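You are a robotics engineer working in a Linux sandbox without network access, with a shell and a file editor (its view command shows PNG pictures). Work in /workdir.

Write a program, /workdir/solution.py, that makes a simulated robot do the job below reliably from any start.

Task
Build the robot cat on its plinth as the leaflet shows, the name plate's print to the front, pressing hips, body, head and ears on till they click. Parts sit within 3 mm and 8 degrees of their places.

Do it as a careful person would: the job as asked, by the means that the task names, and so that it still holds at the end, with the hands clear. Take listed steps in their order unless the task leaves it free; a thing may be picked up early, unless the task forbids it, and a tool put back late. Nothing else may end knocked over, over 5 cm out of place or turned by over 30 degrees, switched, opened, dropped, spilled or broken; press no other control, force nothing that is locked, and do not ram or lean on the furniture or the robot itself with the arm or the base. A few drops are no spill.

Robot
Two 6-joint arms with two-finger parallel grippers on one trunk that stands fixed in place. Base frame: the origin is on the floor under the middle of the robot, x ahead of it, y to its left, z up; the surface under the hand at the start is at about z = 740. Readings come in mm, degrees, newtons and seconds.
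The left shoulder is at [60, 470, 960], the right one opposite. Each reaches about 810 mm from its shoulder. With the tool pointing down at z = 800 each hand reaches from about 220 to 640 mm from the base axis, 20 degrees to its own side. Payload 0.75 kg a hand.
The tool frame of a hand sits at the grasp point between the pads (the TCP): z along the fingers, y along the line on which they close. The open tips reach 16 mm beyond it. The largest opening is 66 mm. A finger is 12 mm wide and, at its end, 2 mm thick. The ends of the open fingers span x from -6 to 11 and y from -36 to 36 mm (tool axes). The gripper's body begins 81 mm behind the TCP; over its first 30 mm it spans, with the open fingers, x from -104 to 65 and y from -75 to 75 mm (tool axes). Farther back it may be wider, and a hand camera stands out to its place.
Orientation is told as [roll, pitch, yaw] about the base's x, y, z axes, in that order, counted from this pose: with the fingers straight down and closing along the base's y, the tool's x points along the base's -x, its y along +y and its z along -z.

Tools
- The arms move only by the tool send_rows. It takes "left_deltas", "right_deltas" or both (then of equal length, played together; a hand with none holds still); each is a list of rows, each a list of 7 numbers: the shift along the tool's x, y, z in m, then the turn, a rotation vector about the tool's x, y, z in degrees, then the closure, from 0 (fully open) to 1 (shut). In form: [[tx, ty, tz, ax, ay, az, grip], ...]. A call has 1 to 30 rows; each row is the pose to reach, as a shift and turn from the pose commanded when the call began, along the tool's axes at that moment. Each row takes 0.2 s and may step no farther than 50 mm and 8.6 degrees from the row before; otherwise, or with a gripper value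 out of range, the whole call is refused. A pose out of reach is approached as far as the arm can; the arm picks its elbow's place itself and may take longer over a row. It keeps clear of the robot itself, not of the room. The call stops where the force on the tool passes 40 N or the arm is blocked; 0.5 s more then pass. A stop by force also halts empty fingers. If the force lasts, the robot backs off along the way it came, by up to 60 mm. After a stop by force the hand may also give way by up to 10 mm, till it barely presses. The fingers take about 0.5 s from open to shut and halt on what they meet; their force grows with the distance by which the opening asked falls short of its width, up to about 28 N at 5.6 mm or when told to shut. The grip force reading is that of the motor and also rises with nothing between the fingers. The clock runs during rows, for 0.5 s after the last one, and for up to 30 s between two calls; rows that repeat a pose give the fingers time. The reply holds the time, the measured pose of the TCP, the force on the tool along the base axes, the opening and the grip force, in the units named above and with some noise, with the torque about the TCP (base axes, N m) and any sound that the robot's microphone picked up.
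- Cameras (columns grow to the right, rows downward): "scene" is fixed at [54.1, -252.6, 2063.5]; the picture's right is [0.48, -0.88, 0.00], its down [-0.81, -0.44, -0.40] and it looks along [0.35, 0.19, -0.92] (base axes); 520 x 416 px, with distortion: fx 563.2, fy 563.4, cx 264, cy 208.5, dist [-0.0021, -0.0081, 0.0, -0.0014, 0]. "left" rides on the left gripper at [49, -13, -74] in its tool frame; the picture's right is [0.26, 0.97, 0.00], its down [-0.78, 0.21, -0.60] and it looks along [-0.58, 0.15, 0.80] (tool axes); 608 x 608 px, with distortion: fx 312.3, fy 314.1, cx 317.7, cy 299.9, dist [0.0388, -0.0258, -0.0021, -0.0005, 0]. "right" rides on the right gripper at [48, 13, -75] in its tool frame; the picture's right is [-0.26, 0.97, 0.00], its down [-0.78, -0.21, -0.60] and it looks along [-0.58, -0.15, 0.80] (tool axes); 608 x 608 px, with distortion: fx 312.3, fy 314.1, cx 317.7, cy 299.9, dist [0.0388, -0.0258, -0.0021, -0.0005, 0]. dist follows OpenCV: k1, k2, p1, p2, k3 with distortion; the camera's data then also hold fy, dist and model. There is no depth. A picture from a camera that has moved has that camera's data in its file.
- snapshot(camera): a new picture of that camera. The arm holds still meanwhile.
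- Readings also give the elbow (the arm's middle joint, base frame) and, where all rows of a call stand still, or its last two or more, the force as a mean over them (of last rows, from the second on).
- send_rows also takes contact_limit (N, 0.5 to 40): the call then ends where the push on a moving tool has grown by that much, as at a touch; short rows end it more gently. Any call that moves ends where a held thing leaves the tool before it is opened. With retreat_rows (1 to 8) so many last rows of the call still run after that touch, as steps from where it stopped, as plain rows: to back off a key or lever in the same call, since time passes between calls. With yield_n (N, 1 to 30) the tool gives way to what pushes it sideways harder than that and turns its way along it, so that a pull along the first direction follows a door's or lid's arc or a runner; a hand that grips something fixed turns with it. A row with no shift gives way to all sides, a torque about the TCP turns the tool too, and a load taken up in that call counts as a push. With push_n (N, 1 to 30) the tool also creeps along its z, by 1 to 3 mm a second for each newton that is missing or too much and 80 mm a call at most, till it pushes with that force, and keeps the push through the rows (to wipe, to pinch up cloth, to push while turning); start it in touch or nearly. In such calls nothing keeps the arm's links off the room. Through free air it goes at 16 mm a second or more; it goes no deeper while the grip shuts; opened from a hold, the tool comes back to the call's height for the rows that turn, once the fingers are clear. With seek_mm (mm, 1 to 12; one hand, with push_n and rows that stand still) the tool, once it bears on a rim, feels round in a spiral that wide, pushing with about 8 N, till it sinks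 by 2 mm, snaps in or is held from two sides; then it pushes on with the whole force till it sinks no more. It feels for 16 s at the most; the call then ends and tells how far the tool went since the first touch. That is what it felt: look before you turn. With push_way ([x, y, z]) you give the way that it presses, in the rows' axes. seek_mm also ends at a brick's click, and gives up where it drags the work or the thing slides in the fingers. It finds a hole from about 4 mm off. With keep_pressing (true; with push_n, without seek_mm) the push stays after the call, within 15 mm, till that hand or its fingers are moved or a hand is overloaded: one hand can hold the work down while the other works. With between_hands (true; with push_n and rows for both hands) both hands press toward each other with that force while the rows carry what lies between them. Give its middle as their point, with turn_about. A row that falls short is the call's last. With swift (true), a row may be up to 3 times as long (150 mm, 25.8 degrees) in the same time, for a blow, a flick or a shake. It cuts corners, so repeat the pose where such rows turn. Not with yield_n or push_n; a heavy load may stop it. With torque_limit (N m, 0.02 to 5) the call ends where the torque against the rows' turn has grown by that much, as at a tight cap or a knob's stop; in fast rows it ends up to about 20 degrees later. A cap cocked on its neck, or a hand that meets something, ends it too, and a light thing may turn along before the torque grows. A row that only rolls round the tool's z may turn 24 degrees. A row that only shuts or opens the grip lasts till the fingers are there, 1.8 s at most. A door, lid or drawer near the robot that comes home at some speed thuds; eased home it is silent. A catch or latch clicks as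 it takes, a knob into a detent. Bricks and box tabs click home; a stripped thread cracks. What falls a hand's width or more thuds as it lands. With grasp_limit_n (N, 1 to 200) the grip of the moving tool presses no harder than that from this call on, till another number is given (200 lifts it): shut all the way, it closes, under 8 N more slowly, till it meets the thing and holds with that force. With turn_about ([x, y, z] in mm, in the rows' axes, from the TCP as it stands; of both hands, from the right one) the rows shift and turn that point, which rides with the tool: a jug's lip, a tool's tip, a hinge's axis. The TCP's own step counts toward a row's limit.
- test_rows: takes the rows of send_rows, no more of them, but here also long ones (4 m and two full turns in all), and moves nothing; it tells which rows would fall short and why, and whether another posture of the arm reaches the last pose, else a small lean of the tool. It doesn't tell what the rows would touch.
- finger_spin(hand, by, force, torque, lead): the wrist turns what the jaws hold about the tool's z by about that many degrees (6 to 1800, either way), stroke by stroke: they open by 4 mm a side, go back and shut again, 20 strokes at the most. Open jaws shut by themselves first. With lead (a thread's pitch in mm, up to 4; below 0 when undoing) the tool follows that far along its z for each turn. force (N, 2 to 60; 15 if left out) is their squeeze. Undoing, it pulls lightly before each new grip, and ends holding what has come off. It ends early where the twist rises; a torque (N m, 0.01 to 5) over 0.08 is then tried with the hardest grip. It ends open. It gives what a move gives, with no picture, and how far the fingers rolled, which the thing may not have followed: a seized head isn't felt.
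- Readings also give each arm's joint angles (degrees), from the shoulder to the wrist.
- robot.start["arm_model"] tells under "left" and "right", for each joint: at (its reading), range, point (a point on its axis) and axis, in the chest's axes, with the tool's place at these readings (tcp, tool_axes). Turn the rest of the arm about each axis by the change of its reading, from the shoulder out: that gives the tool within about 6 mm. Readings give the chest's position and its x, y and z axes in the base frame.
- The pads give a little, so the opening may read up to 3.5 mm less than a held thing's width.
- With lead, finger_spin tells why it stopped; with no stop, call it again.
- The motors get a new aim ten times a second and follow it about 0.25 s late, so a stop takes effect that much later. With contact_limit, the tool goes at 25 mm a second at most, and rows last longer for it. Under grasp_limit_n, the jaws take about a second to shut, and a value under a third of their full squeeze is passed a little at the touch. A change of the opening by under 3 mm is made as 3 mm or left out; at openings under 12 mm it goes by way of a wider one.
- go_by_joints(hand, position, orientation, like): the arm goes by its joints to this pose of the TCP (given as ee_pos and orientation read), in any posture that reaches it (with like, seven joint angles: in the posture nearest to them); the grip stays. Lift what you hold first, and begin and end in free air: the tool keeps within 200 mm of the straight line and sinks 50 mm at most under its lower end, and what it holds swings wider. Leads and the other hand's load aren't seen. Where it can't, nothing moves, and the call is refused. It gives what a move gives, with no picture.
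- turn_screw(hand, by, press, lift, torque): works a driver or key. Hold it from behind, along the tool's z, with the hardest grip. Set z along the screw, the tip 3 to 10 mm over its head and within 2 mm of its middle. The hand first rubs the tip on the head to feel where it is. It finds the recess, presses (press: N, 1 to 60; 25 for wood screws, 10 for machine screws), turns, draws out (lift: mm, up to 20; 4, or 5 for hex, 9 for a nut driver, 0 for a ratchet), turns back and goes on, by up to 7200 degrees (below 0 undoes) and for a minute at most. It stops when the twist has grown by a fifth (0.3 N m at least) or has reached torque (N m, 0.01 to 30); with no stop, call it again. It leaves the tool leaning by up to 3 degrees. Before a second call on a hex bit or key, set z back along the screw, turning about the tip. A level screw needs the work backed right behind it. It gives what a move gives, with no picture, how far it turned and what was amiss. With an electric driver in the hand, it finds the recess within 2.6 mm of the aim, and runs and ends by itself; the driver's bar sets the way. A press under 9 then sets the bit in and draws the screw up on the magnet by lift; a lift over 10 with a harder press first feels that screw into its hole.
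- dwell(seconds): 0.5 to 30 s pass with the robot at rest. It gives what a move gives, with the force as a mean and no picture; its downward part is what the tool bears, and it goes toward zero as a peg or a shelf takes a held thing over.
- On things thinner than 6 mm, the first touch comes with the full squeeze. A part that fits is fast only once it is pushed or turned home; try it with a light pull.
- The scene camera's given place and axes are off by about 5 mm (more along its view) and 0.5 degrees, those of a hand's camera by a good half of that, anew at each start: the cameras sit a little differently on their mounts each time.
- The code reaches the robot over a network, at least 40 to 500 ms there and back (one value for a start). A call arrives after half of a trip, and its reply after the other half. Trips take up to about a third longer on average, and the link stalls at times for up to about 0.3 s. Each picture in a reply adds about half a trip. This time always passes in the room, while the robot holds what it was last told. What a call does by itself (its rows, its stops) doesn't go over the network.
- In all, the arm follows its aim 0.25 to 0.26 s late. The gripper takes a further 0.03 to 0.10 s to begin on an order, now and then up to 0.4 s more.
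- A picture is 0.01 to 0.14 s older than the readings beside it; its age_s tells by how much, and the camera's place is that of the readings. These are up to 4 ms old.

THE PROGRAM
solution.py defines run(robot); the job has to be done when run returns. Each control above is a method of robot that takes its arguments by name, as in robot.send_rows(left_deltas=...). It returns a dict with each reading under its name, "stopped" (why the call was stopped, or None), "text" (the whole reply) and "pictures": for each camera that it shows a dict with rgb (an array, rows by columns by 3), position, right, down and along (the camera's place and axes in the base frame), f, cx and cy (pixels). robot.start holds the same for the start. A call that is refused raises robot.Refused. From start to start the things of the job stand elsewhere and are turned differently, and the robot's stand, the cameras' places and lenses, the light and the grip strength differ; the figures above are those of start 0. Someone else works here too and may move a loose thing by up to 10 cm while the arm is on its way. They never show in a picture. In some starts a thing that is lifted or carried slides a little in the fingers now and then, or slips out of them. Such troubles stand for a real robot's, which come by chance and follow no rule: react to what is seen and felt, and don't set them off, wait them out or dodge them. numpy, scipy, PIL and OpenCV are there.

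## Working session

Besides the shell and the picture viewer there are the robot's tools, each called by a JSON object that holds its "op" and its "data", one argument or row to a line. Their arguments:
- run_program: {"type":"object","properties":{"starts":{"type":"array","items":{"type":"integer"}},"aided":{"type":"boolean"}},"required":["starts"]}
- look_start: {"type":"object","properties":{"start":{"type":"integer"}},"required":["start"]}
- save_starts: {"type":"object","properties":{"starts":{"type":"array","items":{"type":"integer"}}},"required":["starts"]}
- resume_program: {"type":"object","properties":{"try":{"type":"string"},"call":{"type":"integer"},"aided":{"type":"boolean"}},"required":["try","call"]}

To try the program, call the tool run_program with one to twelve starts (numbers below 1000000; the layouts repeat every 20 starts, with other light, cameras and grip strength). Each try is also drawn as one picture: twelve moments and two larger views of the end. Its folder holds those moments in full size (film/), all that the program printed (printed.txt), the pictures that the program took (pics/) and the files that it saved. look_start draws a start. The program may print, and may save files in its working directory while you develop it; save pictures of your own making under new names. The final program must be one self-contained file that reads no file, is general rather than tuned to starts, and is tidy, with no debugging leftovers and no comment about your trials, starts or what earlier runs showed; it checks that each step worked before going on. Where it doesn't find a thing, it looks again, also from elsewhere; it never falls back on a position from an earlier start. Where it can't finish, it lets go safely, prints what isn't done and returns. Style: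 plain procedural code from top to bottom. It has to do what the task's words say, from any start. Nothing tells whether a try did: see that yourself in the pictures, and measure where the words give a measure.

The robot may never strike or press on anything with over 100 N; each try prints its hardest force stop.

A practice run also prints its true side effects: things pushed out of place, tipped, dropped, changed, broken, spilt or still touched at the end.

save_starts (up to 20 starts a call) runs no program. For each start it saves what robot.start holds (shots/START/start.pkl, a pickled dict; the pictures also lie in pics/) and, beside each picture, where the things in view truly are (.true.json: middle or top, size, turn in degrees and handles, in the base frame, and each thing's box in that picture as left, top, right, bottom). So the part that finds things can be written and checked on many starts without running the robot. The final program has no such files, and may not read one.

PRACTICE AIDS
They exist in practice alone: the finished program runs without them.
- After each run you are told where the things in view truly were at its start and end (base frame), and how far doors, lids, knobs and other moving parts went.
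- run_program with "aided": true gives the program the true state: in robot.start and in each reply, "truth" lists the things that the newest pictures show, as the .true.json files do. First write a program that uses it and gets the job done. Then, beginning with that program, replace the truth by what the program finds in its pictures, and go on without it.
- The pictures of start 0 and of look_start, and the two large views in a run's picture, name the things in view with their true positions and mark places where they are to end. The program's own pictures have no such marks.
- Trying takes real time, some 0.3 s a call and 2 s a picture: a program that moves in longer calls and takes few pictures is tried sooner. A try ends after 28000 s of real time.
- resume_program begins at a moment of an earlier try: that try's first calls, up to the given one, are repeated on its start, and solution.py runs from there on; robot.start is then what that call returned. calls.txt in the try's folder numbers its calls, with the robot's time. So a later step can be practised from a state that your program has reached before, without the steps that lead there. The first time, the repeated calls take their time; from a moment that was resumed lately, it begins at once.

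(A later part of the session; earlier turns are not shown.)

View /workdir/view/p1018a.png

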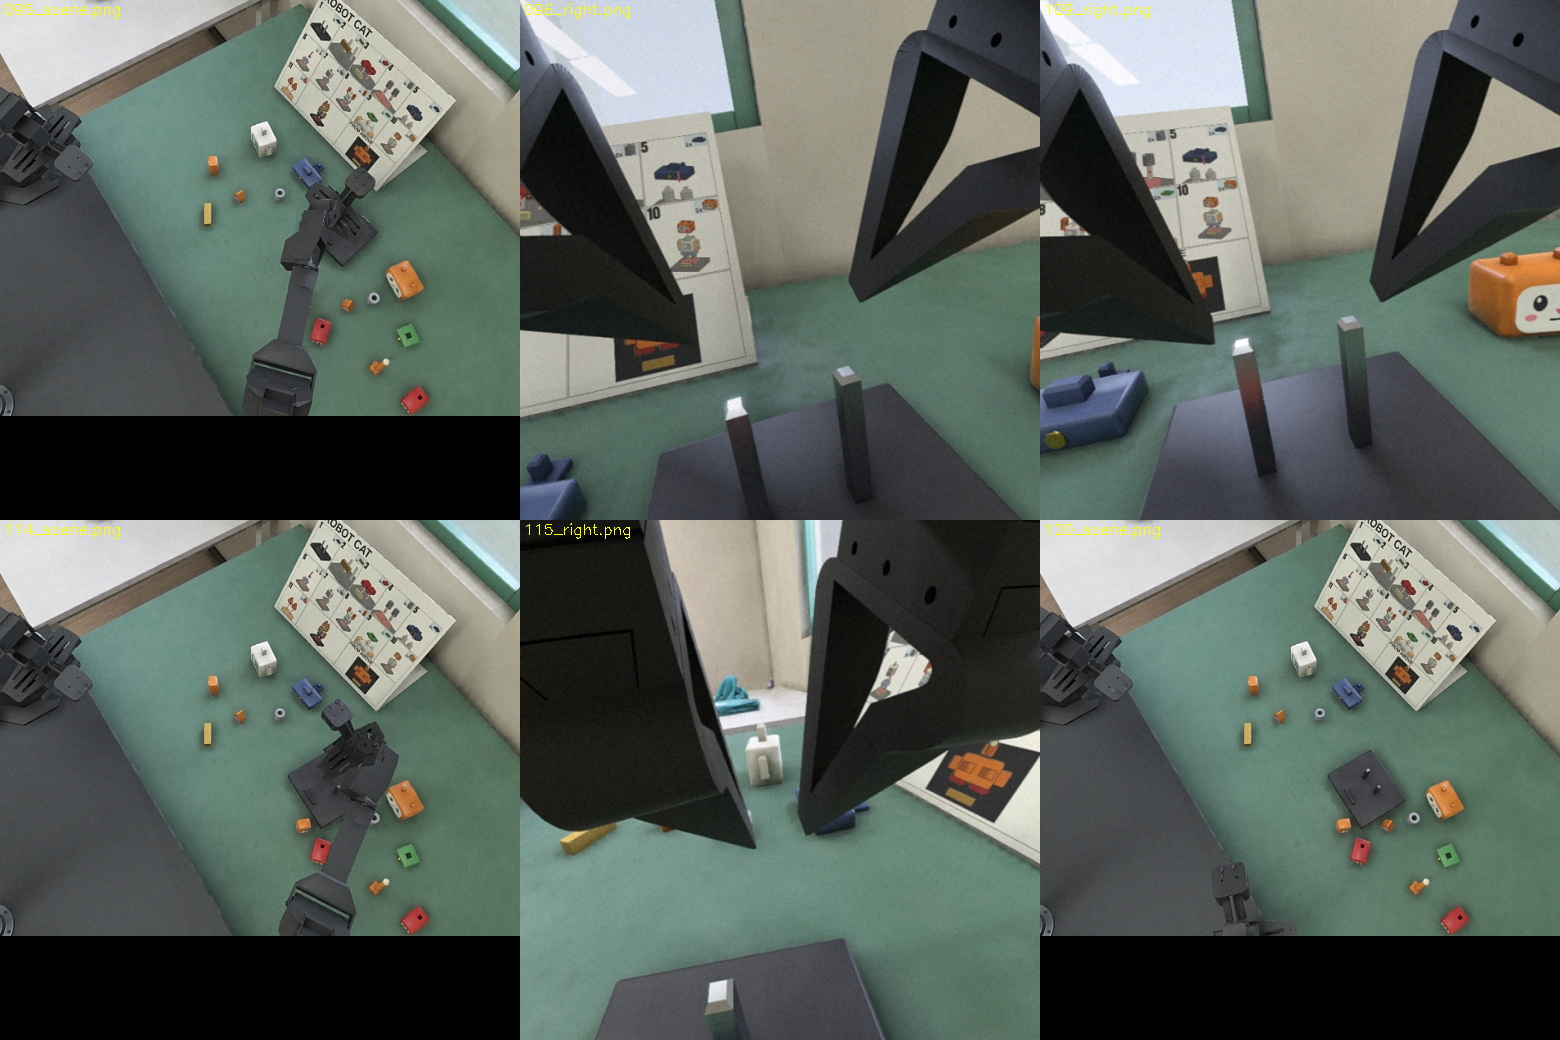

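View /workdir/view/p1018b.png

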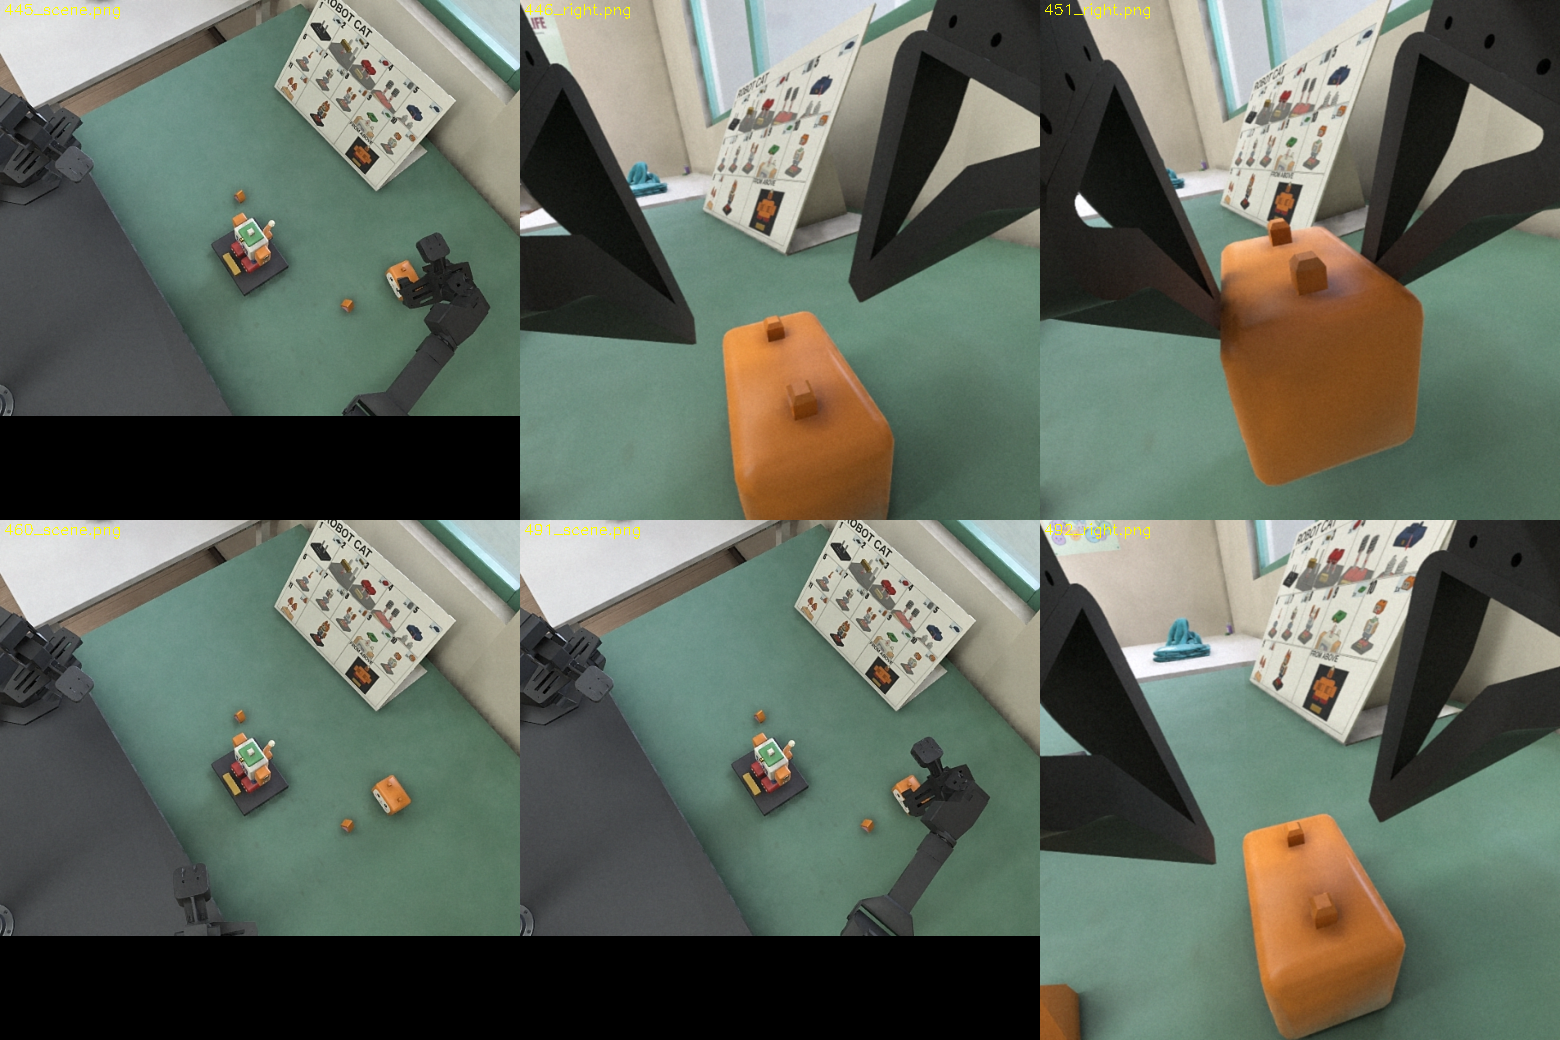

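View /workdir/view/p1012a.png

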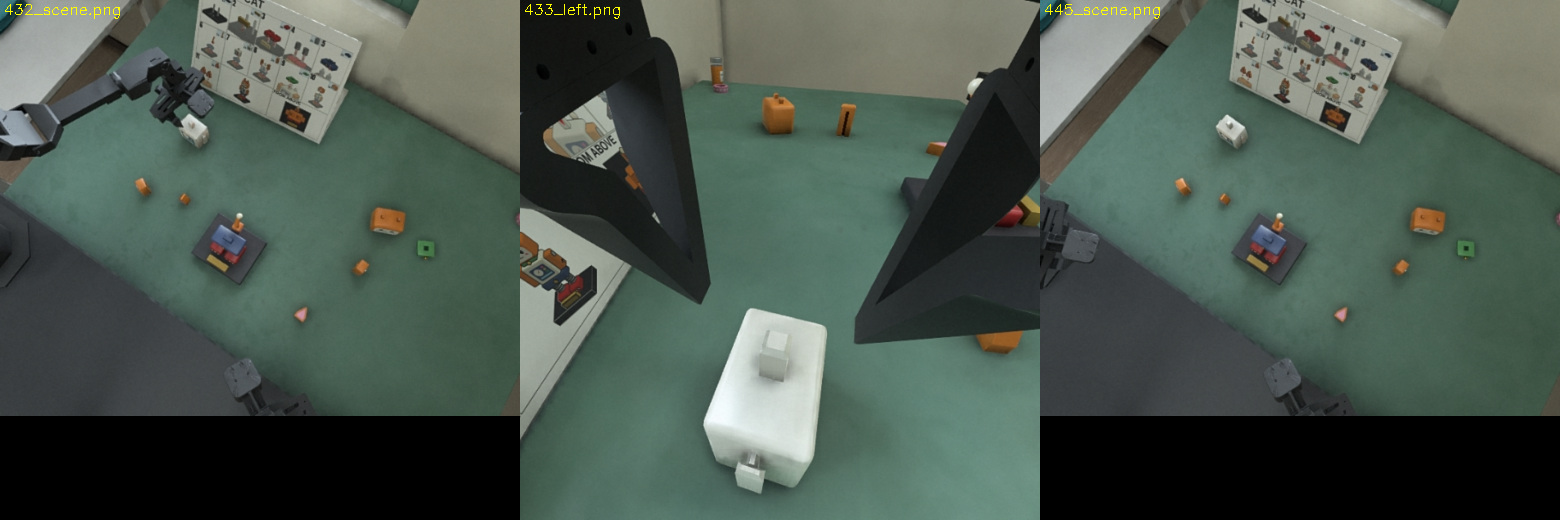

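```bash
cd /workdir && cat > dev/sh.py <<'EOF'
import cv2,numpy as np,glob,os,sys
def sheet(run,names,out,n=3,size=520):
    ims=[]
    for a in names:
        im=cv2.imread(f'runs/{run}/pics/{a}')
        if 'scene' in a: im=np.vstack([im,np.zeros((104,520,3),np.uint8)])
        else: im=im[::-1,::-1].copy()
        im=cv2.resize(im,(size,size),interpolation=cv2.INTER_AREA)
        cv2.putText(im,a,(3,14),0,0.5,(0,255,255),1);ims.append(im)
    while len(ims)%n: ims.append(0*ims[0])
    cv2.imwrite(out,np.vstack([np.hstack(ims[i:i+n]) for i in range(0,len(ims),n)]))
def by_call(run):
    snaps=[int(l.split()[0]) for l in open(f'runs/{run}/calls.txt') if 'snapshot' in l]
    fs=sorted((os.path.basename(f) for f in glob.glob(f'runs/{run}/pics/*.png') if not os.path.basename(f).startswith('000')),key=lambda f:int(f.split('_')[0]))
    return dict(zip(snaps,fs))
def calls(run,a,b):
    m=by_call(run)
    print('; '.join('%s %s %s'%(w[0],w[1],m.get(int(w[0]),w[3][:4])) for w in (l.split() for l in open(f'runs/{run}/calls.txt')) if a<=float(w[1])<=b))
EOF
python - <<'EOF'
exec(open('dev/sh.py').read())
calls('019_start1012',0,230)
EOF
cat src/h_looking.py
```

```text
1 0.9 go_b; 2 4.1 send; 3 5.0 go_b; 4 8.2 send; 5 8.6 006_scene.png; 6 14.2 send; 7 14.6 009_left.png; 8 17.5 send; 9 17.9 011_left.png; 10 20.8 send; 11 21.2 014_left.png; 12 24.6 send; 13 25.0 016_left.png; 14 29.9 send; 15 30.4 019_left.png; 16 34.3 send; 17 34.7 021_left.png; 18 38.0 send; 19 38.5 024_left.png; 20 43.0 send; 21 43.4 026_left.png; 22 47.7 send; 23 51.5 send; 24 52.0 031_right.png; 25 54.7 send; 26 55.1 033_right.png; 27 58.3 send; 28 58.8 036_right.png; 29 61.9 send; 30 62.4 038_right.png; 31 67.3 send; 32 67.7 041_right.png; 33 70.2 send; 34 70.7 043_right.png; 35 75.9 send; 36 76.3 046_right.png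; 37 81.7 send; 38 101.7 send; 39 102.2 051_right.png; 40 105.9 send; 41 109.3 send; 42 109.8 055_left.png; 43 112.9 send; 44 117.6 send; 45 118.0 059_scene.png; 46 118.6 060_left.png; 47 119.8 go_b; 48 123.8 send; 49 124.8 go_b; 50 125.2 065_scene.png; 51 127.7 send; 52 129.9 send; 53 130.4 068_left.png; 54 133.5 send; 55 133.9 071_left.png; 56 137.1 send; 57 137.5 073_left.png; 58 140.6 send; 59 141.0 076_left.png; 60 144.9 send; 61 147.7 send; 62 148.1 079_right.png; 63 152.4 send; 64 152.9 082_right.png; 65 155.6 send; 66 156.1 084_right.png; 67 158.5 send; 68 158.9 087_right.png; 69 161.9 send; 70 162.3 089_right.png; 71 169.8 send; 72 170.2 092_right.png; 73 174.8 send; 74 175.3 094_right.png; 75 179.7 send; 76 180.2 097_right.png; 77 187.2 send; 78 192.1 send; 79 192.5 101_scene.png; 80 193.0 102_right.png; 81 194.4 send; 82 195.4 send; 83 197.4 send; 84 198.9 send; 85 200.9 send; 86 201.3 108_right.png; 87 204.1 send; 88 204.5 111_right.png; 89 206.2 send; 90 207.5 send; 91 209.0 send; 92 210.6 send; 93 212.1 send; 94 212.6 117_right.png; 95 217.6 send; 96 219.5 send; 97 223.3 send; 98 223.7 122_scene.png; 99 224.2 123_left.png; 100 226.5 send; 101 228.0 send; 102 229.9 send
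# ---------------------------------------------------------------- looking again

SIGHTS = np.array([pointing((0, 0, 0), azimuth, tilt, roll) for azimuth in range(0, 360, 20)
                   for tilt in (5, 20, 35, 50, 65, 80) for roll in range(0, 360, 20)])
SWEEP = [(330, 330), (600, 300), (610, 90), (350, 130), (350, -130), (610, -110), (660, -300), (600, -480), (370, -400)]
PLAIN_LEAD = 25.0


def look_at(job, point, way, distance):
    """A list with a view of a point from as near to a direction as either hand gets; empty where none gets there."""
    boxes, costs, tools = obstacles(job), [], []
    lines = placed(shift(*point) @ SIGHTS, np.outer(np.arange(60, distance, 15), -UP))
    astray = np.degrees(np.arccos(np.clip(-SIGHTS[:, :3, 2] @ unit(way), -1, 1))) + 90 * (room_at(lines, 0, boxes) < 8)
    for arm in job["arms"].values():
        tools.append(shift(*point) @ SIGHTS @ shift(0, 0, -distance) @ turn(0, -12) @ inverse(eye_of(arm)))
        q = joints_to(arm, tools[-1])
        free = in_range(q) & (q[:, 2] > 38) & (q[:, 4] > 20) & (tools[-1][:, 2, 2] < -0.3)
        free[free] = room_of(arm, tools[-1][free], WIDEST, boxes) > 28
        costs.append(np.where(free, astray + np.abs(q - arm["q"]).sum(1) / 20, np.inf))
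    hand, k = divmod(np.argmin(costs), len(SIGHTS))
    if np.isinf(costs[hand][k]):
        return []
    arm = job["arms"][HANDS[hand]]
    park(job, job["arms"][OTHER[arm["hand"]]])
    if arm["grip"]:
        set_gap(job, arm, WIDEST)
    travel(job, arm, tools[hand][k])
    return [take_view(job, arm["hand"])]


def middle_of(part):
    return apply(part["pose"], part["model"]["middle"])


def inspect(job, part, views, free):
    """Looks at a part from more and more sides till it is plain which way round it lies."""
    near = [views[k] for k in views_of(views, middle_of(part), 5)]
    sides = [sign * part["pose"][:3, axis] for axis in (1, 0, 2) for sign in (-1, 1)]
    for side in [None] + [side for side in sides if side[2] > -0.8]:
        near += [] if side is None else look_at(job, middle_of(part), side + 0.8 * UP, 160)
        fitted, lead = best_twin(job, part, part["pose"], near, free)
        part["pose"] = fitted[0]
        DEBUG("inspect", part["kind"], len(near), np.array([*fitted[1:], lead]))
        if lead > PLAIN_LEAD:
            break


def search(job, part, views):
    """Looks closely at the places where a lost part may lie, on the table or on something else, till it is found."""
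    for poses, near, _ in candidates(job, part, views, ANYHOW):
        spot = apply(poses[0], part["model"]["middle"])
        close = [view for azimuth in (60, 180, 300)
                 for view in look_at(job, spot, 1.2 * UP + turn(2, azimuth + 40 * job["setbacks"])[:3, 0], 190)]
        if find(job, part, close + near, ANYHOW):
            return inspect(job, part, close + near, ANYHOW)


def stack_of(job):
    return [part for part in job["parts"] if part["seat"] is not None]


def on_plinth(job, part):
    return (np.abs(apply(inverse(job["plinth"]["pose"]), middle_of(part))[:2]) < (75, 64)).all()


def move_stack(job, pose):
    for part in stack_of(job):
        part["pose"] = pose @ part["seat"]


def confirm(job, part, views):
    """Whether the views show a part about where it is thought to be. If so, it takes on the pose that they show."""
    if part["pose"] is None:
        return False
    near = [views[k] for k in views_of(views, middle_of(part), 5)]
    fitted = fit_part(job, part, part["pose"], near, (3, 3, 0, 0, 0, 4))
    merit = merit_of(part, fitted, near, evidence(job, part, near))
    DEBUG("  confirm", part["kind"], step_to(part["pose"], fitted[0]), np.array([*fitted[1:], merit]))
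    if fitted[1] < 0.6 or merit < 0.18 and fitted[1] < 0.8:
        return False
    part["pose"] = fitted[0]
    return True


def look_again(job):
    """Looks over the whole table, and searches for the parts that are not where they were."""
    views, plinth = [take_view(job, "scene")], job["plinth"]
    way = UP + 0.3 * turn(2, 120 * job["setbacks"] + 60)[:3, 0]
    for spot in SWEEP:
        views += look_at(job, np.r_[spot, TABLE], way, 290)
    loose = [part for part in job["parts"] if part["seat"] is None]
    if not confirm(job, plinth, views):
        plinth = dict(plinth)
        if not find(dict(job, parts=loose), plinth, views, STANDING):
            raise RuntimeError("the plinth is not found")
    move_stack(job, plinth["pose"])
    for part in loose:
        if not confirm(job, part, views):
            part["pose"] = None
    for part in loose:
        if part["pose"] is None:
            search(job, part, views)


def take_stock(job):
    """Finds out where everything is."""
    for arm in job["arms"].values():
        fix_command(job, arm)
        park(job, arm)
    if not job["surveyed"]:
        views = survey(job)
        for part in job["parts"]:
            if part["pose"] is not None:
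                inspect(job, part, views, STANDING)
        if all(part["pose"] is not None for part in job["parts"]):
            return
    look_again(job)


def watch(job, views):
    """Raises where the views plainly show that a loose part is gone from its place."""
    for part in neighbours(job, None):
        near = [views[k] for k in views_of(views, middle_of(part), 2)]
        if part["seat"] is None and part["alarms"] < 2:
            score, seen = colour_score(part["model"], part["pose"][None], near, evidence(job, part, near))
            if seen[0] > np.abs(part["model"]["facing"]).sum() / 10 and score[0] < -0.35 * seen[0]:
                DEBUG("watch", part["kind"], score / seen, fit_part(job, part, part["pose"], near, (2, 2, 0, 0, 0, 3), 7)[1:])
                if fit_part(job, part, part["pose"], near, (2, 2, 0, 0, 0, 3), 7)[1] < 0.5:
                    part["alarms"] += 1
                    raise RuntimeError(f"the {part['kind']} has been moved")
```

```bash
cd /workdir && python - <<'EOF'
exec(open('dev/sh.py').read())
sheet('019_start1012',['006_scene.png','031_right.png','033_right.png','036_right.png','038_right.png','041_right.png','043_right.png','046_right.png','051_right.png','055_left.png','059_scene.png','065_scene.png'],'view/p1012b.png',4,470)
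import json
for n in ['031','033','036','038','041','043','046','051']:
    j=json.load(open(f'runs/019_start1012/pics/{n}_right.json')); print(n,{k:j[k] for k in j if k in('position','along')})
EOF
```

```text
031 {'position': [317.7, -173.4, 993.3], 'along': [0.5876, 0.4167, -0.6936]}
033 {'position': [402.2, -337.9, 1008.2], 'along': [0.1451, 0.5752, -0.8051]}
036 {'position': [365.3, -419.3, 1002.2], 'along': [0.6338, 0.1862, -0.7508]}
038 {'position': [390.7, -315.9, 948.8], 'along': [0.7874, -0.4674, -0.402]}
041 {'position': [551.9, -446.6, 996.2], 'along': [0.2967, 0.6479, -0.7016]}
043 {'position': [441.0, -457.8, 950.7], 'along': [0.4836, 0.7804, -0.3964]}
046 {'position': [327.7, -149.0, 955.0], 'along': [0.825, -0.2396, -0.512]}
051 {'position': [282.0, -242.4, 855.6], 'along': [0.8769, -0.0273, -0.4798]}
```

View /workdir/view/p1012b.png

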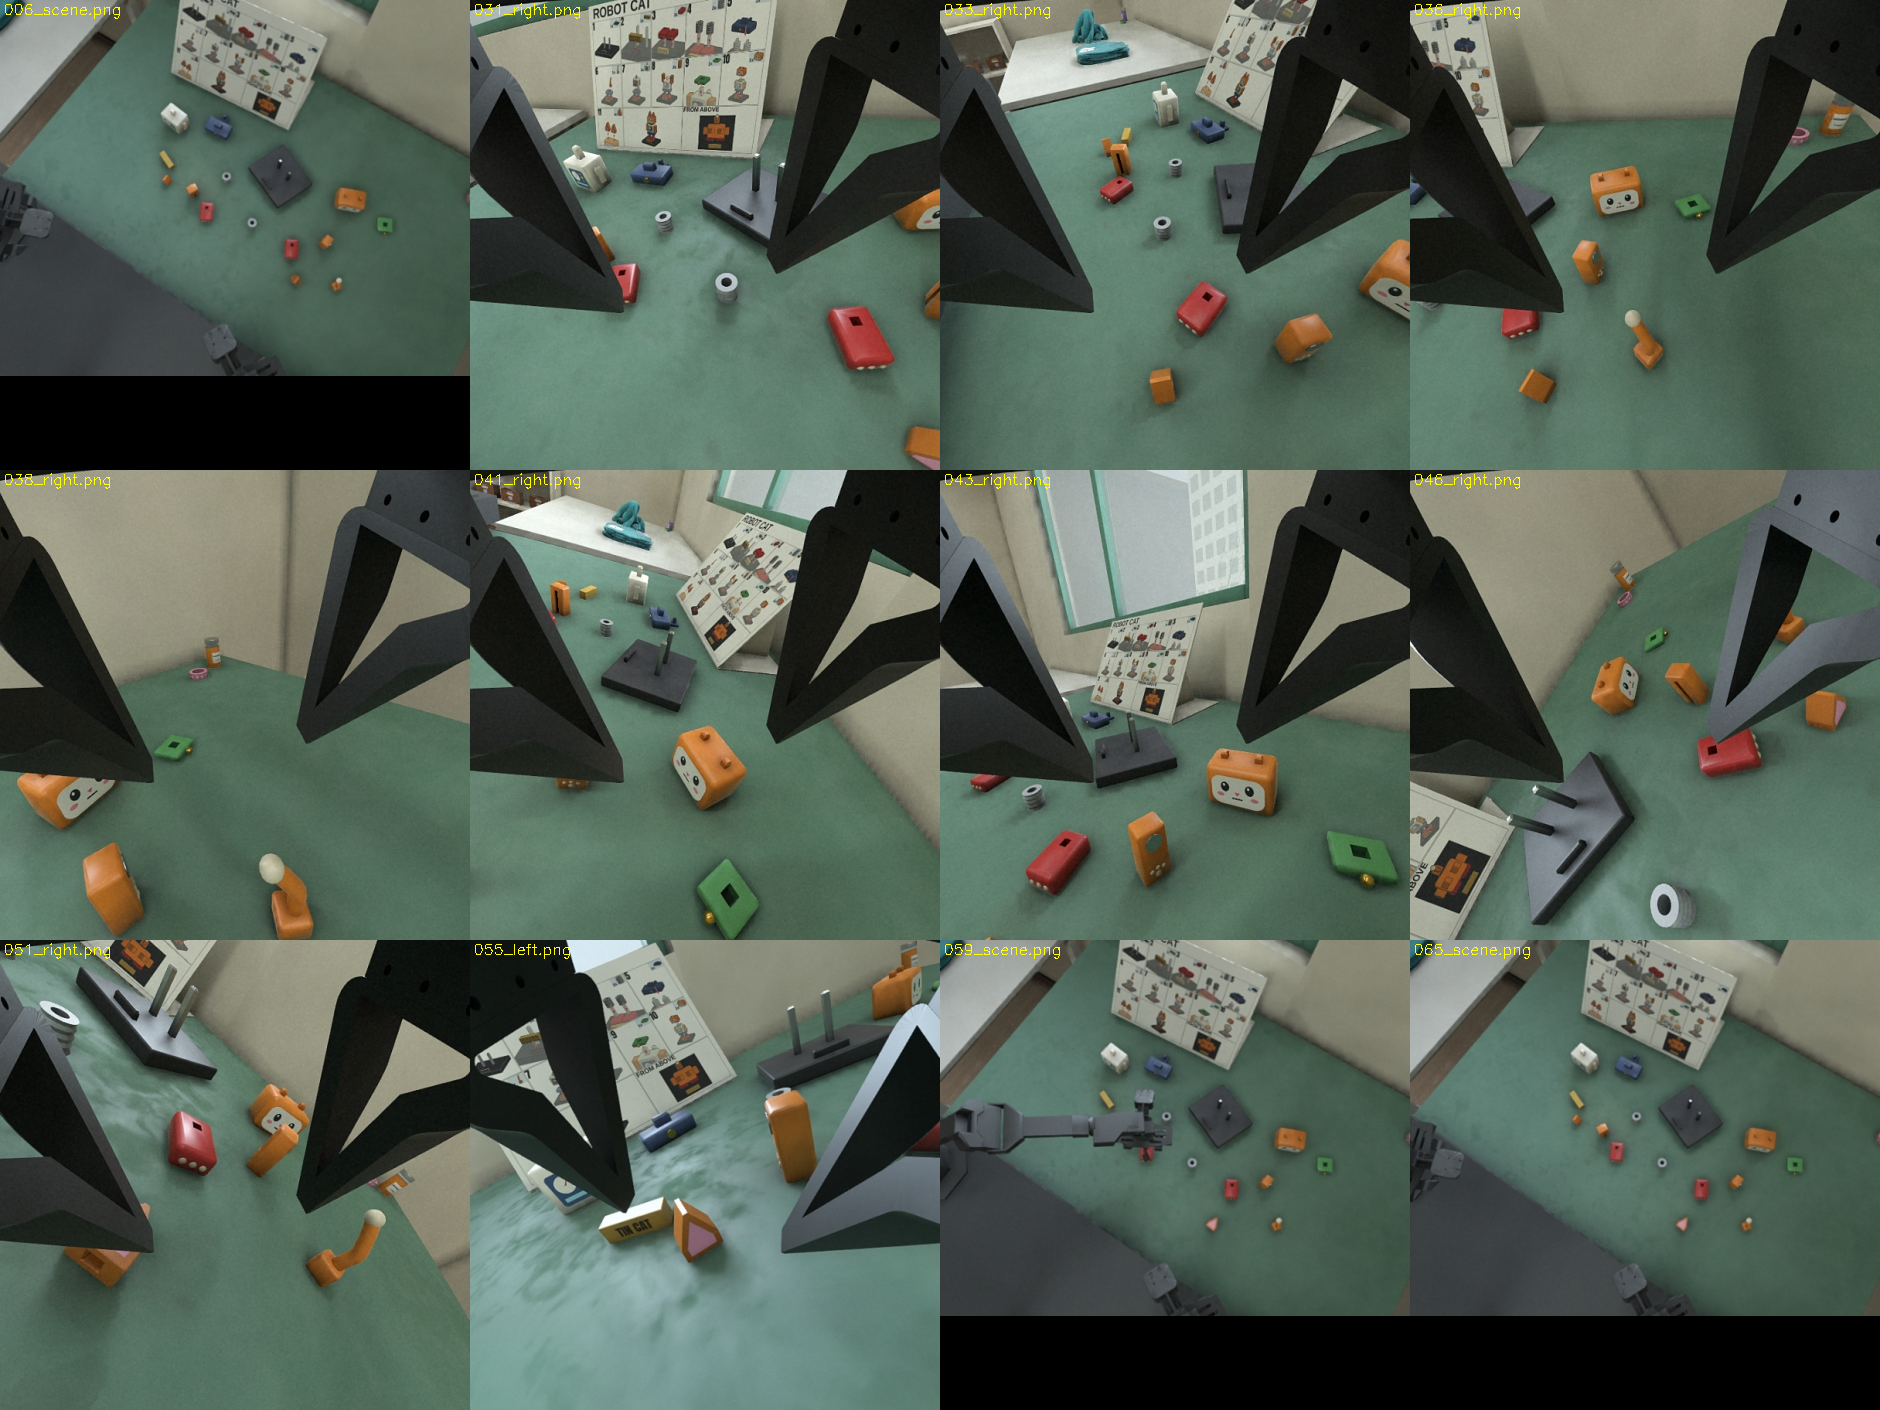

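```bash
cd /workdir && sed -n 1,80p dev/lib.py && python - <<'EOF'
import json,numpy as np
j=json.load(open('runs/019_start1012/pics/051_right.json'));print(j)
j0=json.load(open('runs/019_start1012/pics/065_scene.json'));print(j0)
EOF
```

```text
import glob,pickle,json,time,sys,os
for f in sorted(glob.glob('/workdir/src/*.py')): exec(compile(open(f).read(),f,'exec'))
np.set_printoptions(precision=2,suppress=True,linewidth=200)
KIND={'weighted plinth':'plinth','robot boot':'boot','ribbed leg':'leg','robot arm':'arm','cat tail':'tail','bell collar':'collar','name plate':'plate','hip block':'hips','robot body':'body','cat head':'head','cat ear':'ear'}
CY=dict(hips=15,tail=3.5,collar=-4)
def true_pose(t):
    return shift(t['centre'][0],t['centre'][1],t['foot_top_z'][0])@turn(2,t['yaw'])@shift(0,-CY.get(KIND[t['name']],0),0)
def true_parts(s):
    T=json.load(open(glob.glob(f'/workdir/shots/{s%20}/pics/*scene*.true.json')[0]))['things']
    return sorted([dict(kind=KIND[t['name']],model=MODELS[KIND[t['name']]],pose=true_pose(t),seat=np.eye(4) if 'plinth' in t['name'] else None) for t in T if t['name'] in KIND],key=lambda p:list(MODELS).index(p['kind']))
def overlay(view,camera,items,poses,zoom=None,size=600,pad=15,step=2.5):
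    e=visible_edges(view,camera,items,poses,step)
    px=project(view,apply(inverse(camera),e['points']))
    H,W=view['image'].shape[:2]
    lo,span=np.zeros(2),max(H,W)
    if zoom is not None and np.isin(e['item'],zoom).any():
        q=px[np.isin(e['item'],zoom)];span=(q.max(0)-q.min(0)).max()+2*pad;lo=(q.max(0)+q.min(0))/2-span/2
    s=size/span
    src=np.clip(view['image'],0,255).astype(np.uint8)[:,:,::-1].copy();src[~view['clear'],0]=np.minimum(src[~view['clear'],0].astype(int)+50,255)
    im=cv2.warpAffine(src,np.array([[s,0,-lo[0]*s],[0,s,-lo[1]*s]]),(size,size),flags=cv2.INTER_CUBIC)
    for p,c in zip((px-lo)*s,e['colour']): cv2.circle(im,(int(p[0]*8),int(p[1]*8)),8 if s>1.5 else 3,(255,255,0) if c else (255,0,255),-1,cv2.LINE_AA,3)
    return im if view['name']=='scene' else im[::-1,::-1].copy()
def sheet(ims,fn='/workdir/view/a.png',n=5):
    ims=list(ims)+[ims[0]*0]*(-len(ims)%n)
    cv2.imwrite(fn,np.vstack([np.hstack(ims[i:i+n]) for i in range(0,len(ims),n)]))
def start_of(s): return pickle.load(open(f'/workdir/shots/{s}/start.pkl','rb'))
def DEBUG(*a): pass
def compare(parts,truth):
    out=[]
    for t in truth:
        c=[p for p in parts if p['kind']==t['kind'] and p['pose'] is not None and np.linalg.norm(p['pose'][:2,3]-t['pose'][:2,3])<45]
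        out.append(step_to(t['pose'],c[0]['pose'])[[0,1,5]] if c else np.full(3,np.nan))
    out=np.array(out);return out
class Still:
    def __init__(s,d): s.start=d
    def snapshot(s,camera): return s.start
import copy as _cp
def MARK(*a): pass
def restore(st,robot=None):
    job=_cp.deepcopy(st);job['robot']=robot
    for p in job['parts']: p['model']=MODELS[p['kind']]
    job['plinth']=job['parts'][0]
    for a in job['arms'].values(): a['part']=None if a['part'] is None else job['parts'][a['part']]
    return job
class Run:
    def __init__(s,name):
        s.dir=glob.glob('/workdir/runs/'+name)[0];s.log=pickle.load(open(s.dir+'/log.pkl','rb'));s.start=int(s.dir.split('start')[-1].split('_')[0])
        s.views=[(s.log[i-1][2],e[1],e[2]) for i,e in enumerate(s.log) if e[0]=='view']
        s.files=sorted(glob.glob(s.dir+'/pics/*.png'),key=lambda f:int(os.path.basename(f).split('_')[0]));s.files=[f for f in s.files if not os.path.basename(f).startswith('000_')]
        s.marks=[(e[1],e[2]) for e in s.log if e[0]=='mark']
    def gains(s):
        if not hasattr(s,'g'): s.g={n:white_balance(dict(rgb=cv2.imread(s.dir+'/pics/000_%s.png'%n)[:,:,::-1])) for n in ('scene',)+HANDS}
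        return s.g
    def view(s,k,job=None):
        r,m,st=s.views[k];n=m['name'];assert n in s.files[k],(n,s.files[k])
        r=dict(r,pictures={n:dict(r['pictures'][n],rgb=cv2.imread(s.files[k])[:,:,::-1].copy())})
        if job is None: job=restore(st)
        else:
            for h in HANDS: job['arms'][h].update(q=st['arms'][h]['q'],gap=st['arms'][h]['gap'])
        if 'gains' not in job: job['gains']=s.gains()
        job['robot']=Still(r);v=_take_view(job,n);v['id']=k;v['truth']=r.get('truth');return job,v
_take_view=take_view
class Ideal:
    """kinematic stand-in"""
    Refused=KeyError
    def __init__(s,d): s.start=d;s.T={h:tool_reading(d,h) for h in HANDS};s.t=0;s.gap={h:66. for h in HANDS}
    def rep(s):
        r=dict(text='',stopped=None)
        for h in HANDS:
            T=s.T[h]@turn(1,180);r[h+'_ee_pos']=T[:3,3];r[h+'_orientation']=np.degrees([np.arctan2(T[2,1],T[2,2]),-np.arcsin(T[2,0]),np.arctan2(T[1,0],T[0,0])]);r[h+'_finger_gap']=s.gap[h];r[h+'_joint angles']=np.insert(joints_for(h,s.T[h]),2,0)
        return r
    def go_by_joints(s,hand,position,orientation,like): s.T[hand]=tool_reading({hand+'_ee_pos':position,hand+'_orientation':orientation},hand);return s.rep()
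    def send_rows(s,**k):
        for h in HANDS:
            if h+'_deltas' in k:
                R=np.array(k[h+'_deltas']);s.t+=.2*len(R)+.8;s.T[h]=s.T[h]@motion(R[-1,:6]*[1e3,1e3,1e3,1,1,1],np.zeros(3));s.gap[h]=66*(1-R[-1,6]) or W[0]
        return s.rep()
    def snapshot(s,camera): return s.start
def pic(R,k,kind=None,size=480,pad=25,edges=True):
    job,v=R.view(k);P=[p for p in job['parts'] if p['pose'] is not None]
{'position': [282.0, -242.4, 855.6], 'right': [-0.3243, 0.7033, -0.6327], 'down': [0.3547, 0.7104, 0.6078], 'along': [0.8769, -0.0273, -0.4798], 'f': 312.3, 'cx': 317.7, 'cy': 299.9, 'fy': 314.1, 'dist': [0.0388, -0.0258, -0.0021, -0.0005, 0], 'model': 'radial', 'age_s': 0.034}
{'position': [279.0, -189.2, 1827.9], 'right': [0.5471, -0.8371, 0.0], 'down': [-0.8057, -0.5266, -0.2711], 'along': [0.2269, 0.1483, -0.9626], 'f': 420.9, 'cx': 264.0, 'cy': 208.5, 'fy': 421.1, 'dist': [-0.0021, -0.0081, 0.0, -0.0014, 0], 'model': 'radial', 'age_s': 0.086}
```

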